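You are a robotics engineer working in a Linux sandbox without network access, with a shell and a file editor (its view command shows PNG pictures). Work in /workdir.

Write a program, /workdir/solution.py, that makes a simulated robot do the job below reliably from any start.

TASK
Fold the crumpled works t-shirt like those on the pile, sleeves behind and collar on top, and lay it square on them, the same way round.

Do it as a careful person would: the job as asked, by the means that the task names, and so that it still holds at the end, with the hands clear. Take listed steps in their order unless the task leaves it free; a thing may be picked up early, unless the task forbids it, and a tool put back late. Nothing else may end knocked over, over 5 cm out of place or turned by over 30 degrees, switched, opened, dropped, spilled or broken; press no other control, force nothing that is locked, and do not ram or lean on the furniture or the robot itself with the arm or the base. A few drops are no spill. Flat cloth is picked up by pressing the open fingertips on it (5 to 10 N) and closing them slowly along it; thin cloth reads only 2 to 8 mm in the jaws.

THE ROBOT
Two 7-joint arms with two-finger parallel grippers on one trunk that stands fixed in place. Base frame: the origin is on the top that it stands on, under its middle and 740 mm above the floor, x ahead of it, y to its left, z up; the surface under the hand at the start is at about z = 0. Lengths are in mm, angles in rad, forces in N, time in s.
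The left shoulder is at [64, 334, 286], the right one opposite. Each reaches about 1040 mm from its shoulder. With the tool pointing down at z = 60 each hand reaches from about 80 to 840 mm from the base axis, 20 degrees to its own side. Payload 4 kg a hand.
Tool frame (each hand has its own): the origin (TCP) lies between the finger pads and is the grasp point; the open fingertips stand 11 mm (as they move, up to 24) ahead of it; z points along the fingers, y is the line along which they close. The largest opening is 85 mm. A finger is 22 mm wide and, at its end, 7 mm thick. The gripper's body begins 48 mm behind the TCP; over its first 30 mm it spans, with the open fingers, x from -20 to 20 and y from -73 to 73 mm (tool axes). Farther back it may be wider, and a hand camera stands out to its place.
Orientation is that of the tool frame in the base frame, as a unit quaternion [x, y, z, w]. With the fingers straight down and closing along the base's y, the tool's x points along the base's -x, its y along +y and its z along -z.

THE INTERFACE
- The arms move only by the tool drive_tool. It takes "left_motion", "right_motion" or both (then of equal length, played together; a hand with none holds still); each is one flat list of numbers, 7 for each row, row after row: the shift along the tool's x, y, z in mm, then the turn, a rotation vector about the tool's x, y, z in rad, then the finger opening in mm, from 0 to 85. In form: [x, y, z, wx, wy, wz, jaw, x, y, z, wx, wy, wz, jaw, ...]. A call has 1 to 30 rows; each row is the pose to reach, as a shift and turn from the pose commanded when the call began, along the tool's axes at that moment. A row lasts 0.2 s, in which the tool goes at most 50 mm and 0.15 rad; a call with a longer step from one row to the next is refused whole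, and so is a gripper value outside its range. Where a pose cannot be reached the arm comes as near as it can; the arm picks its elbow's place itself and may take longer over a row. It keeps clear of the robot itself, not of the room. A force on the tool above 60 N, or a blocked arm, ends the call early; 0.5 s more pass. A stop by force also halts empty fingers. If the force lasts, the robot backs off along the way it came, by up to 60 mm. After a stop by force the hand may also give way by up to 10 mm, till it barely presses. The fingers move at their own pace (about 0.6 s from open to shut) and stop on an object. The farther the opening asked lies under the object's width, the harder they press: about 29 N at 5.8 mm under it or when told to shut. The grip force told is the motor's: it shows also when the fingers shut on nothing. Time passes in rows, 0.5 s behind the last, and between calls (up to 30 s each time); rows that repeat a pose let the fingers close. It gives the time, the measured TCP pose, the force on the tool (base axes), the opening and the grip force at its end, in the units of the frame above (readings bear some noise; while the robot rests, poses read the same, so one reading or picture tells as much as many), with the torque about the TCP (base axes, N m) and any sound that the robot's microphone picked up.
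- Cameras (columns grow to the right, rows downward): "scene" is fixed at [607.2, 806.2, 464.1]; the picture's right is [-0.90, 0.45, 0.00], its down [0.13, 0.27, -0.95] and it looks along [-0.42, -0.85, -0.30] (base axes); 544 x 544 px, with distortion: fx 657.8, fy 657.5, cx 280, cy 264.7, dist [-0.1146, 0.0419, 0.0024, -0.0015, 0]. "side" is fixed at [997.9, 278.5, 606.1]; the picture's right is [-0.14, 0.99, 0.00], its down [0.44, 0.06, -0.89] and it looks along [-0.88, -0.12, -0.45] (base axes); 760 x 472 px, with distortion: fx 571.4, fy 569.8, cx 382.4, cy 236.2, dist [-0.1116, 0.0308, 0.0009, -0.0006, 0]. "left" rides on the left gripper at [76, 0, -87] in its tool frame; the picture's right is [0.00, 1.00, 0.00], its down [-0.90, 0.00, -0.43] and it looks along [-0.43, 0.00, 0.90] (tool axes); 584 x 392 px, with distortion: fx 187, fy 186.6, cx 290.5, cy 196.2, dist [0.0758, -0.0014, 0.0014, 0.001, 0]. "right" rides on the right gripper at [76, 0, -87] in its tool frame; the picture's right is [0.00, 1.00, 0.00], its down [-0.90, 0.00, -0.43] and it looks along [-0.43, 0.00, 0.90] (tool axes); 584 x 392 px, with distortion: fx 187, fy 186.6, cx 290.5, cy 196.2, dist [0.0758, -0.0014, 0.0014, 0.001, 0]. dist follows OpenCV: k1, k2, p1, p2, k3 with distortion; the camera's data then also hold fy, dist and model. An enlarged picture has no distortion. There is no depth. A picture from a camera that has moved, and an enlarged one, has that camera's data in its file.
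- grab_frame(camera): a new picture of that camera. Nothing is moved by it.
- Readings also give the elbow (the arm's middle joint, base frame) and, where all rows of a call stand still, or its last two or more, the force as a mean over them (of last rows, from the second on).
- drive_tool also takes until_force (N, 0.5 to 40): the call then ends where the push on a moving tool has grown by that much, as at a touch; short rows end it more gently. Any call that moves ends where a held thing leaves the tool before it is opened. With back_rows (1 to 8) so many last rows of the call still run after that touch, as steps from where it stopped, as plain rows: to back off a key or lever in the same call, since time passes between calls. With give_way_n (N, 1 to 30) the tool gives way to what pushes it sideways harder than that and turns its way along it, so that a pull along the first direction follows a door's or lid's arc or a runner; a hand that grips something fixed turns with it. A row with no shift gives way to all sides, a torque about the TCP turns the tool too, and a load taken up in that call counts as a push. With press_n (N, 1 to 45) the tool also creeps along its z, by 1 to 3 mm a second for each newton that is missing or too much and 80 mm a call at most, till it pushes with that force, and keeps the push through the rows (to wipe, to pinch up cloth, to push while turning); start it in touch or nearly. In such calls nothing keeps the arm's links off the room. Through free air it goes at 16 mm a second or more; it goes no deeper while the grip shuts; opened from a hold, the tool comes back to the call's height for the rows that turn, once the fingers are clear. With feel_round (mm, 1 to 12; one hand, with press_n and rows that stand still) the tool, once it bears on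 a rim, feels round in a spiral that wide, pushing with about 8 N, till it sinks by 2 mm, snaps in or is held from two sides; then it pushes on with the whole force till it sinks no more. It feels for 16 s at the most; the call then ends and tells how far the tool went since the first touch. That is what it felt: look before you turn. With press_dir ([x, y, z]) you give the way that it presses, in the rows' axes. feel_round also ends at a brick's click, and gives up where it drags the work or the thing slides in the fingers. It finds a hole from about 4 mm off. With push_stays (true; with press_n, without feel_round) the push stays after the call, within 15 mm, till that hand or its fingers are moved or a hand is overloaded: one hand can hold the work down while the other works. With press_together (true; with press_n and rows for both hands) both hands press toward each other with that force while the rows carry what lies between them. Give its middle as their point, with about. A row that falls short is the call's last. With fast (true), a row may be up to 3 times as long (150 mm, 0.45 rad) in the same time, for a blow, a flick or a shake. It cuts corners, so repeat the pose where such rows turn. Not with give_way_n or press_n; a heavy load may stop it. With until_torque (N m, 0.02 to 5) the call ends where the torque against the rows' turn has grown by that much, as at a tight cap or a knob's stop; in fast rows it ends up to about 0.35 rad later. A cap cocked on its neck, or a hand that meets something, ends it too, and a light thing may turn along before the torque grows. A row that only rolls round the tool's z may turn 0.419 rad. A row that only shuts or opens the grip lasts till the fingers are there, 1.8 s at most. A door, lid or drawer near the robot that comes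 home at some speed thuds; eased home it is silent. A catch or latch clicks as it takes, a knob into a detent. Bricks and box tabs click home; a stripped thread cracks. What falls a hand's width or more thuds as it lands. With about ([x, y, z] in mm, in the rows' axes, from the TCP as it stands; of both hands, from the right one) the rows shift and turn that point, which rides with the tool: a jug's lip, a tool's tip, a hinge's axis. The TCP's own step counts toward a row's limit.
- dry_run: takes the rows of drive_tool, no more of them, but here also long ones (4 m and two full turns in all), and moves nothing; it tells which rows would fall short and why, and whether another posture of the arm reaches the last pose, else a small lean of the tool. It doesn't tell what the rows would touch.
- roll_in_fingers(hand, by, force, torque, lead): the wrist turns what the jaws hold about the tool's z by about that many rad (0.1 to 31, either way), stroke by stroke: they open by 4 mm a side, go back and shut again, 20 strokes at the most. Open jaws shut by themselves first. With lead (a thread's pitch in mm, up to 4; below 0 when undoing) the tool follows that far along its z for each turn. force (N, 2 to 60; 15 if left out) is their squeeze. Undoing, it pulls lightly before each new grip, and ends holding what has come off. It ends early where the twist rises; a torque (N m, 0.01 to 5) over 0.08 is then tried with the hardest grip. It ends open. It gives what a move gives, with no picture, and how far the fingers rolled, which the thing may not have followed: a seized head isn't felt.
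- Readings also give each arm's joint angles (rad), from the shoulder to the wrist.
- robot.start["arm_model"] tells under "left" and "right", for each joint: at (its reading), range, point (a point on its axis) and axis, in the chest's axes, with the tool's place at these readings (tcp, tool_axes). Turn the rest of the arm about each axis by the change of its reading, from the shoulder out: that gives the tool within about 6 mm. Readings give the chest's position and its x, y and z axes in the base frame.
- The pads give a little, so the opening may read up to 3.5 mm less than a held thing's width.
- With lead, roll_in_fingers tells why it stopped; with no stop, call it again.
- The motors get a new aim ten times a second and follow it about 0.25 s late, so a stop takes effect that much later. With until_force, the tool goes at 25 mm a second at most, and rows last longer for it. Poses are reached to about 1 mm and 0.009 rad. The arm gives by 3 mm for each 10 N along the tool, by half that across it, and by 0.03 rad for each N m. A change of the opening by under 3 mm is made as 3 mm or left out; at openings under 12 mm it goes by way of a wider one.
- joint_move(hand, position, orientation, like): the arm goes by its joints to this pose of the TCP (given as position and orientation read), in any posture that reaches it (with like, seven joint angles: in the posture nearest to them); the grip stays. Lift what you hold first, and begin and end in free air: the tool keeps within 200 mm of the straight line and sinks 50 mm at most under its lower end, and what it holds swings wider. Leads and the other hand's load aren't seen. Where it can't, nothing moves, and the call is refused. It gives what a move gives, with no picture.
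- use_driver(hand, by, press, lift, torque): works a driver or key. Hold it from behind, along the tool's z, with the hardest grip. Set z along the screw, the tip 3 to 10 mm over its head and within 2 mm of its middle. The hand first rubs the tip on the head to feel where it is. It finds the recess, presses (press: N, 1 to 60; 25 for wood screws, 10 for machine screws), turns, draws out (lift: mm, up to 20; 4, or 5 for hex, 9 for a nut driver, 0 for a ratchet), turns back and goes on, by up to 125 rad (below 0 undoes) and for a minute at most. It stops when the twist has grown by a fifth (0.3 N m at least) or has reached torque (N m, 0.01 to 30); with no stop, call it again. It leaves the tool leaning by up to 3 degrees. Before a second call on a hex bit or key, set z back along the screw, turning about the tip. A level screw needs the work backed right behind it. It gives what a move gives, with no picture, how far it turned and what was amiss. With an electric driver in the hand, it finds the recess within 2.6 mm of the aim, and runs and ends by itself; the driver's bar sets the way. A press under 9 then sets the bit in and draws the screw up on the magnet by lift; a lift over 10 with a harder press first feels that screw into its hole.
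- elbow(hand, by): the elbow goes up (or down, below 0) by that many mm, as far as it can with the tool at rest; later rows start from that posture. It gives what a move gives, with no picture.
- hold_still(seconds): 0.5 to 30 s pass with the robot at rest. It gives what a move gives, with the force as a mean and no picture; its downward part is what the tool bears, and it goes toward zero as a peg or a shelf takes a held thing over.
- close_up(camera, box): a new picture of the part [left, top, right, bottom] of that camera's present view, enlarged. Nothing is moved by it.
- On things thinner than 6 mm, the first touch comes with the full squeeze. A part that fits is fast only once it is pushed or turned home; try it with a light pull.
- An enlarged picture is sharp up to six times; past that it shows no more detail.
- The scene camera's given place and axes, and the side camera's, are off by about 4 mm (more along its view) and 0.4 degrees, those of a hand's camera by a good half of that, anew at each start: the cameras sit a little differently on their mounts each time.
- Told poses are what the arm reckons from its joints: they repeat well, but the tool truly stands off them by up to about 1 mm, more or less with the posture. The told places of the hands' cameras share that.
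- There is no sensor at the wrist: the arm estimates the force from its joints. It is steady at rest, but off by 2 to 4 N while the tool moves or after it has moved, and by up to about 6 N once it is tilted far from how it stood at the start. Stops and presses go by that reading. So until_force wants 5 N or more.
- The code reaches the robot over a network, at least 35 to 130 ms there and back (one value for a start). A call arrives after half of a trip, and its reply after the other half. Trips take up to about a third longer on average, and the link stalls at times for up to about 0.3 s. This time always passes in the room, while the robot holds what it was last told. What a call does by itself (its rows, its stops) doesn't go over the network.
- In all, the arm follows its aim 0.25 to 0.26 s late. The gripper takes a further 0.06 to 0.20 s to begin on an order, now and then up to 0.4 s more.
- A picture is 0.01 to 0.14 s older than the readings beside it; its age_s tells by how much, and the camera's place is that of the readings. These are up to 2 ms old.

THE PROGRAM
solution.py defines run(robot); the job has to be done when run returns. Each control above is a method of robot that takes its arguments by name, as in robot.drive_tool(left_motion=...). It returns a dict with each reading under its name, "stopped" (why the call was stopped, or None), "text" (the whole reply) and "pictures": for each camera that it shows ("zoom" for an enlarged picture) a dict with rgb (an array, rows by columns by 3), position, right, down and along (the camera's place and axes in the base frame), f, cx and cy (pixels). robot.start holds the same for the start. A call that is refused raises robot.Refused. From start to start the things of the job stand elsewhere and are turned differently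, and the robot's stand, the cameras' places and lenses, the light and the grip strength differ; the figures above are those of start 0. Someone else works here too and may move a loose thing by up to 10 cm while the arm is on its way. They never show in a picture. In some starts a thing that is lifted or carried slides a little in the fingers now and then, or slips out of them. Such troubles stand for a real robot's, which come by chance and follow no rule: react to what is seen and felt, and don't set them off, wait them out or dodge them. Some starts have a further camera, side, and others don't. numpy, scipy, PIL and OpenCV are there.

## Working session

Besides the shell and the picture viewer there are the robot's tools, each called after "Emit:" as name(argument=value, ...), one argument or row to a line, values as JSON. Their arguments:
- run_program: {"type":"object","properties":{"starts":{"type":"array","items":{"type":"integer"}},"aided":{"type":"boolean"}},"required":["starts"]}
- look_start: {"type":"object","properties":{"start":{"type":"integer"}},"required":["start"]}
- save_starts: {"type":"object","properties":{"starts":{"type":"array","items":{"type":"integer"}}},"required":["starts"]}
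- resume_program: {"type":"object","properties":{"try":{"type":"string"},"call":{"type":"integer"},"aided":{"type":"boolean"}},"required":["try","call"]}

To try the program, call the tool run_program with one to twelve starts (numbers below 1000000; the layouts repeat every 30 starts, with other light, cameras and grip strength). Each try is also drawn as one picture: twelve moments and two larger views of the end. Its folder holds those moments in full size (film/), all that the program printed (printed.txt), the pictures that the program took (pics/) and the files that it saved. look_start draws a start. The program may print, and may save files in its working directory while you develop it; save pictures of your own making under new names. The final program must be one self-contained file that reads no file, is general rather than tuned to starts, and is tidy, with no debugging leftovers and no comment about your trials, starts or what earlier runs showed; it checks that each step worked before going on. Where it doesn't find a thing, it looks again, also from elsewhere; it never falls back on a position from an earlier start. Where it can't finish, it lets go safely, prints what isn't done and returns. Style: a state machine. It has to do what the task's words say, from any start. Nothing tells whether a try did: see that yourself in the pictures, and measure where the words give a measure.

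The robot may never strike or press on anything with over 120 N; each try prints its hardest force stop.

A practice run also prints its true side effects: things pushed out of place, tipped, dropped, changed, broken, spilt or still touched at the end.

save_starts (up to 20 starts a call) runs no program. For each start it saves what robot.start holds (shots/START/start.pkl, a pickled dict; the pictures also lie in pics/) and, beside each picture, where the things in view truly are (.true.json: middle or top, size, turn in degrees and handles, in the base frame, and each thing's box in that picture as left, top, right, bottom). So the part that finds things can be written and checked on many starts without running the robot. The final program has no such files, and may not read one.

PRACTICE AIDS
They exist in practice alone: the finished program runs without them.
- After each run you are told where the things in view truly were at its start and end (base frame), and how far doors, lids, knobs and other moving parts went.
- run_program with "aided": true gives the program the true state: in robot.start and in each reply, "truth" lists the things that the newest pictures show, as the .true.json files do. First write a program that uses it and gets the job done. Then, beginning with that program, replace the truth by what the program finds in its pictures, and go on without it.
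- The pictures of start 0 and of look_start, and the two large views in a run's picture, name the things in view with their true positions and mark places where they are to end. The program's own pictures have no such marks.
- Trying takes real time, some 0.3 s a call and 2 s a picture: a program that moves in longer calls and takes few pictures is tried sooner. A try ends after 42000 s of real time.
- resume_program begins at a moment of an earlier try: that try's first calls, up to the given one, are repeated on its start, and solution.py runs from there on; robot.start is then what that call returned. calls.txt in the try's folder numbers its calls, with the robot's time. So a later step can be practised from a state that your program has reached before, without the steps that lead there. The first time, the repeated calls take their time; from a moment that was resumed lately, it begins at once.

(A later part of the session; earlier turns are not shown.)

```bash
cd /workdir; cat src/lib.py; cat src/e4.py
```

```text
import cv2
import numpy as np
from scipy.spatial.transform import Rotation

HANDS = ("left", "right")
UP = np.array([0.0, 0.0, 1.0])
PI = np.pi


def vec(*values):
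    return np.array(values, float)


def unit(v):
    return np.asarray(v, float) / (np.linalg.norm(v) + 1e-12)


def heading(angle):
    return vec(np.cos(angle), np.sin(angle), 0.0)


def bearing(v):
    return float(np.arctan2(v[1], v[0]))


def wrap(angle):
    return (angle + PI) % (2 * PI) - PI


def at_height(p, z):
    return vec(p[0], p[1], z)


def turn(rotvec):
    return Rotation.from_rotvec(rotvec).as_matrix()


def rotvec(matrix):
    return Rotation.from_matrix(matrix).as_rotvec()


def other(hand):
    return HANDS[hand == "left"]


class Arm:
    """Geometry of one arm. A hand's pose is a point and a yaw: the way its camera faces."""

    UPPER, FORE, HAND = 421.0, 314.0, 310.0

    def __init__(self, model, chest):
        self.zero = vec(*model["at"])
        self.points = np.array(model["point"]) + chest
        self.axes = np.array([unit(a) for a in model["axis"]])
        self.shoulder = at_height(self.points[0], self.points[1][2])

    def outward(self, p):
        return bearing(p - self.shoulder)

    def joints(self, p, lean):
        """Shoulder, elbow and wrist pitch (elbow up) and the wrist's distance from the shoulder."""
        r = np.linalg.norm((p - self.shoulder)[:2]) - self.HAND * np.sin(lean)
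        z = p[2] - self.shoulder[2] + self.HAND * np.cos(lean)
        span = np.hypot(r, z)
        cosine = (span ** 2 - self.UPPER ** 2 - self.FORE ** 2) / (2 * self.UPPER * self.FORE)
        elbow = np.arccos(np.clip(cosine, -1, 1))
        shoulder = np.arctan2(r, z) - np.arctan2(self.FORE * np.sin(elbow), self.UPPER + self.FORE * np.cos(elbow))
        return shoulder, elbow, PI - lean - shoulder - elbow, span

    def lean(self, p):
        """The least lean of the fingers from straight down with which the arm reaches p."""
        leans = np.arange(-0.9, 2.2, 0.005)
        _, elbow, wrist, span = self.joints(p, leans)
        longest = np.interp(p[2], [80, 300], [724, 700])
        strain = np.maximum.reduce([(span - longest) / 300, elbow - 2.35, np.abs(wrist) - 1.85, 0 * span])
        return float(leans[np.argmin(100 * strain + np.abs(leans))])

    def reaches(self, p):
        return self.joints(p, self.lean(p))[3] < 728

    def frame(self, p, yaw, lean=None):
        lean = self.lean(p) if lean is None else lean
        upright = np.column_stack([heading(yaw), heading(yaw - PI / 2), -UP])
        return turn(heading(self.outward(p) - PI / 2) * lean) @ upright

    def yaw(self, p, frame):
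        """The inverse of frame(), unwrapped about the arm's outward way."""
        out = self.outward(p)
        lean = np.arctan2(frame[:, 2] @ heading(out), -frame[2, 2])
        return out + wrap(bearing(turn(heading(out - PI / 2) * -lean) @ frame[:, 0]) - out)

    def posture(self, p, yaw):
        shoulder, elbow, wrist, _ = self.joints(p, self.lean(p))
        out = self.outward(p)
        return [float(q) for q in (-out, shoulder, 0, elbow, 0, wrist, wrap(out - yaw))]


class Body:
    """The robot's moves in the base frame."""

    def __init__(self, robot):
        self.robot = robot
        self.last = robot.start
        chest = vec(*robot.start["chest position"])
        self.arms = {h: Arm(robot.start["arm_model"][h], chest) for h in HANDS}
        self.jaw = {h: 85.0 for h in HANDS}
        self.aim = {h: self.measured(h) for h in HANDS}

    def measured(self, hand):
        return vec(*self.last[hand + "_position"]), Rotation.from_quat(self.last[hand + "_orientation"]).as_matrix()

    def place(self, hand):
        return self.aim[hand][0].copy()

    def yaw(self, hand):
        return self.arms[hand].yaw(*self.aim[hand])

    def width(self, hand):
        return self.last[hand + "_width"]

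    def drive(self, rows, **options):
        """Plays rows of (point, frame, opening) for each hand; tells whether all were reached."""
        count = len(next(iter(rows.values())))
        for first in range(0, count, 30):
            motions = {}
            for hand, path in rows.items():
                origin, axes = self.aim[hand]
                motions[hand + "_motion"] = [
                    float(x) for p, frame, jaw in path[first:first + 30]
                    for x in (*(axes.T @ (p - origin)), *rotvec(axes.T @ frame), jaw)]
            self.last = self.robot.drive_tool(**motions, **options)
            done = not self.last["stopped"]
            for hand, path in rows.items():
                p, frame, self.jaw[hand] = path[min(first + 30, count) - 1]
                here = self.measured(hand)
                near = np.linalg.norm(here[0] - p) < 12 and np.linalg.norm(rotvec(frame.T @ here[1])) < 0.06
                self.aim[hand] = (p, frame) if near and done and not options.get("press_n") else here
                done = done and (near or "press_n" in options)
            if not done:
                return False
        return True

    def move(self, step=48.0, jaws=None, rest=0, options=None, **ways):
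        """Takes the hands together through their lists of (point, yaw); None keeps either."""
        jaws = {**self.jaw, **(jaws or {})}
        state, skew = {}, {}
        for hand in ways:
            p, frame = self.aim[hand]
            state[hand] = (p, self.yaw(hand))
            skew[hand] = rotvec(self.arms[hand].frame(*state[hand]).T @ frame)
        rows = {hand: [] for hand in ways}
        previous = dict(self.aim)
        for leg in range(max(len(way) for way in ways.values())):
            goal = {}
            for hand, way in ways.items():
                p, yaw = way[min(leg, len(way) - 1)]
                p = state[hand][0] if p is None else np.asarray(p, float)
                out = self.arms[hand].outward(p)
                goal[hand] = (p, state[hand][1] if yaw is None else out + wrap(yaw - out))

            def pose(hand, t):
                p, yaw = (a + (b - a) * t for a, b in zip(state[hand], goal[hand]))
                return p, self.arms[hand].frame(p, yaw) @ turn(skew[hand] * (1 - t) * (leg == 0))

            ts = np.linspace(0, 1, 41)
            fine = {hand: [pose(hand, t) for t in ts] for hand in ways}
            cost = np.max([[max(np.linalg.norm(b[0] - a[0]) / step, np.linalg.norm(rotvec(a[1].T @ b[1])) / 0.135, 1e-4)
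                            for a, b in zip(path, path[1:])] for path in fine.values()], axis=0)
            total = np.r_[0, np.cumsum(cost)]
            for k in np.interp(np.linspace(0, total[-1], int(np.ceil(total[-1])) + 1)[1:], total, np.arange(41)):
                i = min(int(k), 39)
                for hand, path in fine.items():
                    (p, frame), (q, later) = path[i], path[i + 1]
                    rows[hand].append((p + (q - p) * (k - i), frame @ turn(rotvec(frame.T @ later) * (k - i)), jaws[hand]))
            state = goal
        return self.drive({hand: path + path[-1:] * rest for hand, path in rows.items()}, **(options or {}))

    def jump(self, hand, p, yaw):
        """Goes by the joints, elbow up."""
        arm = self.arms[hand]
        frame = arm.frame(p, yaw)
        self.last = self.robot.joint_move(hand=hand, position=[float(x) for x in p], like=arm.posture(p, yaw),
                                          orientation=[float(x) for x in Rotation.from_matrix(frame).as_quat()])
        self.aim[hand] = self.measured(hand)

    def grip(self, hands, openings, **options):
        return self.drive({h: [(*self.aim[h], float(jaw)) for jaw in openings] for h in hands}, **options)

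    def picture(self, camera):
        return self.robot.grab_frame(camera=camera)["pictures"][camera]


def project(picture, points):
    """Pixel places of points, -1 where the camera doesn't see them."""
    d = points - np.asarray(picture["position"])
    depth = np.maximum(d @ np.asarray(picture["along"]), 1e-3)
    x, y = d @ np.asarray(picture["right"]) / depth, d @ np.asarray(picture["down"]) / depth
    r2 = x * x + y * y
    k1, k2, p1, p2, k3 = picture["dist"] if picture.get("dist") is not None else (0,) * 5
    r2c = np.minimum(r2, 10)
    radial = 1 + k1 * r2c + k2 * r2c ** 2 + k3 * r2c ** 3
    u = picture["f"] * (x * radial + 2 * p1 * x * y + p2 * (r2 + 2 * x * x)) + picture["cx"]
    v = picture.get("fy", picture["f"]) * (y * radial + p1 * (r2 + 2 * y * y) + 2 * p2 * x * y) + picture["cy"]
    rows, columns = picture["rgb"].shape[:2]
    seen = (r2 < (6 if picture["f"] < 300 else 2)) & (u >= 0) & (u <= columns - 1) & (v >= 0) & (v <= rows - 1)
    return np.where(seen, u, -1).astype("f4"), np.where(seen, v, -1).astype("f4")


def sample(picture, points):
    return cv2.remap(picture["rgb"], *project(picture, points), cv2.INTER_LINEAR)


def grid(centre, angle, half_x, half_y, pitch=2.0):
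    x, y = np.meshgrid(np.arange(-half_x, half_x + 1, pitch), np.arange(half_y, -half_y - 1, -pitch))
    return x, y, centre + x[..., None] * heading(angle) + y[..., None] * heading(angle + PI / 2)


def blue(rgb):
    r, g, b = np.moveaxis(cv2.GaussianBlur(rgb.astype("f4"), (0, 0), 1.0), -1, 0)
    mask = ((b - r) / (b + r + 12) > 0.17) & (b > 1.08 * g)
    return cv2.morphologyEx(mask.astype("u1"), cv2.MORPH_OPEN, np.ones((3, 3), "u1")) > 0


def run(robot):
    import sys, time, traceback
    sys.stdout = open('log.txt', 'w', buffering=1)
    try:
        experiment(robot)
    except Exception:
        traceback.print_exc(file=sys.stdout)


def experiment(robot):
    import time
    t0 = time.time()
    b = Body(robot)
    key = int(round(robot.start['left_position'][0] * 10 + robot.start['right_position'][1] * 10))
    VAR = VARIANTS[min(VARIANTS, key=lambda k: abs(k - robot.start['left_position'][0] * 10))]
    first = HANDS[VAR & 1]; along = bool(VAR & 2); wide = (60, 40, 80)[VAR // 4]
    print('VAR', VAR, first, 'along', along, 'wide', wide)
    T = {}
    def absorb(d):
        for t in d.get('truth') or []:
            if t['name'] == 'works t-shirt': T['s'] = t
            elif t['name'].startswith('folded') and t['centre'][2] > 20: T['p'] = t
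    def log(tag):
        d = b.last; absorb(d)
        print(f"{tag} t={d['time']} real={time.time()-t0:.0f} stop={d['stopped']}")
        for h in HANDS:
            print('   ', h[0], d[h+'_position'], 'err', np.round(b.measured(h)[0]-b.aim[h][0], 1), 'w', d[h+'_width'], 'F', d[h+'_ft_force'], 'q', np.round(d[h+'_joint angles'], 2).tolist())
        for l in d['text'].split('\n'):
            if l and not l.startswith(('time', 'left_', 'right_', 'chest', 'truth')): print('    text:', l[:300])
    def snap(*cams):
        out = []
        for c in cams:
            if c in robot.start['pictures']:
                d = robot.grab_frame(camera=c); absorb(d); out.append(d['pictures'][c])
        print('    T', T['s']['own_corners'], T['s']['neck'], T['s']['lies_open'], T['s']['top_z'], 'pile', T.get('p', {}).get('centre'), T.get('p', {}).get('yaw'))
        return out[0]
    def corners(): return np.array(T['s']['own_corners'], float)
    def go(tag, **kw):
        ok = b.move(**kw); log(tag)
        if not ok:
            ok = b.move(**{k: v[-1:] if k in HANDS else v for k, v in kw.items()}); log(tag + ' again')
    def pinch(spots, jaw):
        for h, (p, yaw) in spots.items(): print('    pinch', h, p.round(), round(yaw, 2), 'lean', round(b.arms[h].lean(p + 25 * UP), 2))
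        tip = 24 - 13 * (jaw / 85) ** 2.2
        go('down', jaws={h: jaw for h in spots}, **{h: [(p + 110 * UP, yaw), (p + (tip + 12) * UP, yaw)] for h, (p, yaw) in spots.items()})
        try:
            b.grip(spots, [jaw] * 6, press_n=7); log('press')
            b.grip(spots, [jaw * .7, jaw * .4, 0], press_n=7); log('shut')
        except robot.Refused as e:
            print('REFUSED', e)
            for h in spots: b.grip([h], [jaw] * 6 + [jaw * .7, jaw * .4, 0], press_n=7); log('shut')
    def jump(h, p, yaw):
        try: b.jump(h, p, yaw)
        except robot.Refused as e: print('REFUSED', e); go('instead', **{h: [(p, yaw)]})
    def sideways(h, p, angle):
        return min((angle, angle + PI), key=lambda a: abs(wrap(a - b.arms[h].outward(p))))
    def take_tip(h, guess, way, index):
        yaw = sideways(h, guess, bearing(way) + PI / 2) if along else bearing(-way)
        go('hover', **{h: [(at_height(guess, 260), yaw)]}, jaws={h: 85})
        pic = snap(h, 'side', 'scene')
        x, y, P = grid(at_height(guess, 8), bearing(way), 200, 200)
        im = sample(pic, P); m = blue(im) & (np.hypot(x, y) < 200)
        m &= ~((np.abs((P - O) @ U) < 175) & (np.abs((P - O) @ V) < 215))
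        n, lab, st, _ = cv2.connectedComponentsWithStats(m.astype('u1'))
        true = corners()[index]
        g = true + 15 * way
        if n > 1:
            m = lab == 1 + np.argmax(st[1:, 4])
            tip = P[m & (x < x[m].min() + 6)].mean(0)
            inward = unit(P[m & (np.linalg.norm(P - tip, axis=-1) < 60)].mean(0) - tip)
            print('    seen tip', tip.round(), 'true', true)
            if np.linalg.norm((tip - true)[:2]) < 90: g = tip + (17 if along else 25) * inward
        pinch({h: (at_height(g, 2), yaw)}, 60); snap(h)
    absorb(robot.start)
    a = PI / 4
    O = at_height(T['p']['centre'], 0) if 'p' in T else vec(530, 356, 0); U = heading(a); V = heading(a + PI / 2); TOP = 38.
    second = other(first); side = {'left': 1, 'right': -1}; Y = vec(0, 1, 0)
    c = vec(*T['s']['centre']); oc = corners(); d = unit(at_height(oc[3] - c, 0)); g = at_height(oc[3] - 12 * d, 2)
    park = {'left': vec(430, 520, 330), 'right': vec(380, -330, 330)}
    jump(second, park[second], -.5 * side[second]); log('park')
    yaw = bearing(d)
    if abs(wrap(yaw - b.arms[first].outward(g))) > 2.3: yaw = sideways(first, g, yaw + PI / 2)
    jump(first, at_height(g, 260), yaw); log('above'); snap(first)
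    pinch({first: (g, yaw)}, 50)
    # single hang
    s = side[first]; T0 = vec(300, 50 - 110 * s, 0); out = b.arms[first].outward(T0)
    go('hang', rest=3, **{first: [(at_height(g, 300), None), (at_height(T0, 930), out)], second: [(None, None)]})
    snap(second, first, 'side', 'scene'); oc = corners(); low = int(np.argmin(oc[:, 2])); diag = oc[3, 2] - oc[low, 2]; span = oc[3, 2] - oc[2, 2]
    print('diag', diag, 'span', span, 'low', low)
    z = 930 - oc[low, 2]; way = s * Y
    go('lay', **{first: [(at_height(T0, z + 10), None), (at_height(T0 + 270 * way, z - 240), -.3 * s)]})
    take_tip(second, T0, way, low)
    # diagonal
    D = .9 * diag; X = vec(1, 0, 0); T1 = vec(410, 80 - 45 * s, 0)
    here = b.place(second)
    go('diag', rest=3, **{first: [(None, None), (at_height(T1 + .63 * D * way, 620), -.3 * s)], second: [(at_height(here, 200), None), (at_height(T1 - .37 * D * way, 620), .3 * s)]})
    snap('side', 'scene', first, second); oc = corners(); z = 620 - oc[2, 2]; print('drop', z)
    shift = at_height(T1 - oc[2], 0); p1 = b.place(first) + shift; p2 = b.place(second) + shift
    go('lay2', **{first: [(at_height(p1, z + 10), None), (at_height(p1 - 200 * X, z - 190), None), (at_height(p1 - 200 * X - 60 * way, z - 220), None)],
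                  second: [(at_height(p2, z + 10), None), (at_height(p2 - 200 * X, z - 190), None), (at_height(T1 - 190 * X - 170 * way, 130), None)]})
    b.grip([second], [70]); log('let go')
    go('rise', **{second: [(b.place(second) - 40 * way + 130 * UP, None)]})
    take_tip(second, T1, -X, 2)
    # T pose over the pile
    if 'p' in T: O[:2] = T['p']['centre'][:2]
    def pair(u, v, z, half, yaw=None):
        return {h: (O + (u + side[h] * half) * U + v * V + z * UP, sideways(h, O + side[h] * half * U, a + PI / 2) if yaw is None else yaw) for h in HANDS}
    def ways(*pairs): return {h: [p[h] for p in pairs] for h in HANDS}
    half = span / 2; YAW = a - PI / 2 if not along else a
    lift = {first: (at_height(b.place(first) + 100 * X, 450), None), second: (at_height(b.place(second), 300), None)}
    go('T', rest=2, **ways(lift, pair(0, 60, 700, half, YAW)))
    snap('side', 'scene', 'left', 'right'); oc = corners(); drop = 700 - oc[:2, 2].mean(); print('drop', drop)
    if VAR % 3 == 0:
        b.move(options=dict(until_force=6), **{'left': [(b.place('left') + 120 * U, None)]}); log('taut'); snap('side', 'scene', 'left', 'right')
        oc = corners(); drop = 700 - oc[:2, 2].mean(); half = np.linalg.norm(b.place('left') - b.place('right')) / 2 - 15; print('drop', drop, 'half', half)
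    def drape(tag, u, half, drop, under, yaw):
        up = drop - under
        go(tag, step=42, **ways(pair(u, -180 + under, TOP + drop + 15, half, yaw), pair(u, -180, TOP + up, half, yaw), pair(u, -180 + up - 20, TOP + 35, half, yaw)))
    def release(jaw=45):
        b.grip(HANDS, [jaw]); log('open')
    def survey(tag):
        go(tag, jaws={'left': 85, 'right': 85}, left=[(b.place('left') + 150 * UP, None), (O + 440 * UP - 20 * V, a + PI / 2)], right=[(b.place('right') + 150 * UP, None), (vec(330, -60, 330), a)])
        pic = snap('left', 'right', 'side', 'scene'); robot.close_up(camera='left', box=[120, 0, 460, 228])
        return pic
    drape('rough', 0, half, drop, 290, YAW); release(); pic = survey('look1')
    # shoulders
    oc = corners(); mid = float((vec(*T['s']['neck']) - O) @ U); mid = float(np.clip(mid, -40, 40))
    x, y, P = grid(O + 12 * UP, a, 450, 330); m = blue(sample(pic, P)); spots = {}
    for h in HANDS:
        u = mid + side[h] * 205; col = m & (np.abs(x - u) < 6) & (y < 260)
        v = y[col].max() if col.any() else 100; print('    shoulder', h, u, v)
        spots[h] = (O + u * U + (v - 20) * V + 5 * UP, a)
    go('over', **{h: [(at_height(spots[h][0], 260), a)] for h in HANDS})
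    pinch(spots, 60); snap('left', 'right')
    half = np.linalg.norm(b.place('left') - b.place('right')) / 2 - 3
    go('hang2', rest=2, **ways(pair(0, 100, 200, half, a), pair(40, 120, 800, half, a)))
    snap('side', 'scene', 'left', 'right'); oc = corners(); drop = 800 - oc[:2, 2].mean(); print('drop', drop)
    drape('half', 45, half, drop, drop - 315, a); release(); pic = survey('look2')
    # fold line
    mid = float(np.clip((vec(*T['s']['neck']) - O) @ U, 30, 80)); m = blue(sample(pic, P))
    col = m & (np.abs(x - mid + 215) < 6) & (y < 260); v0, v1 = (y[col].min(), y[col].max()) if col.any() else (-180, 140); print('    ends', mid, v0, v1)
    v0 = max(v0, -195); v1 = min(v1, 160); u = mid - 135; yaw = a - PI / 2
    spots = {'left': (O + u * U + (v1 - 25) * V + (TOP + 5) * UP, yaw), 'right': (O + u * U + (v0 + 35) * V + (TOP + 5) * UP, yaw)}
    go('over', **{h: [(at_height(spots[h][0], 260), yaw)] for h in HANDS})
    pinch(spots, wide); snap('left', 'right')
    def line(u, z): return {h: (at_height(spots[h][0] + (u - (spots[h][0] - O) @ U) * U, z), yaw) for h in HANDS}
    far = 135 + span / 2 + 15
    go('hang3', rest=2, **ways(line(u + 30, 200), line(138 - (far - 276), TOP + far + 30))); snap('side', 'scene', 'left', 'right')
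    go('final', step=36, **ways(line(138, TOP + 290), line(-125, TOP + 45))); snap('side', 'scene')
    release(); survey('look3')


VARIANTS = {4779: 0, 4056: 1, 4657: 2, 4229: 3, 3945: 4, 4144: 5, 4082: 6, 3208: 7, 3292: 8, 4199: 9, 4596: 10, 4593: 11}
```

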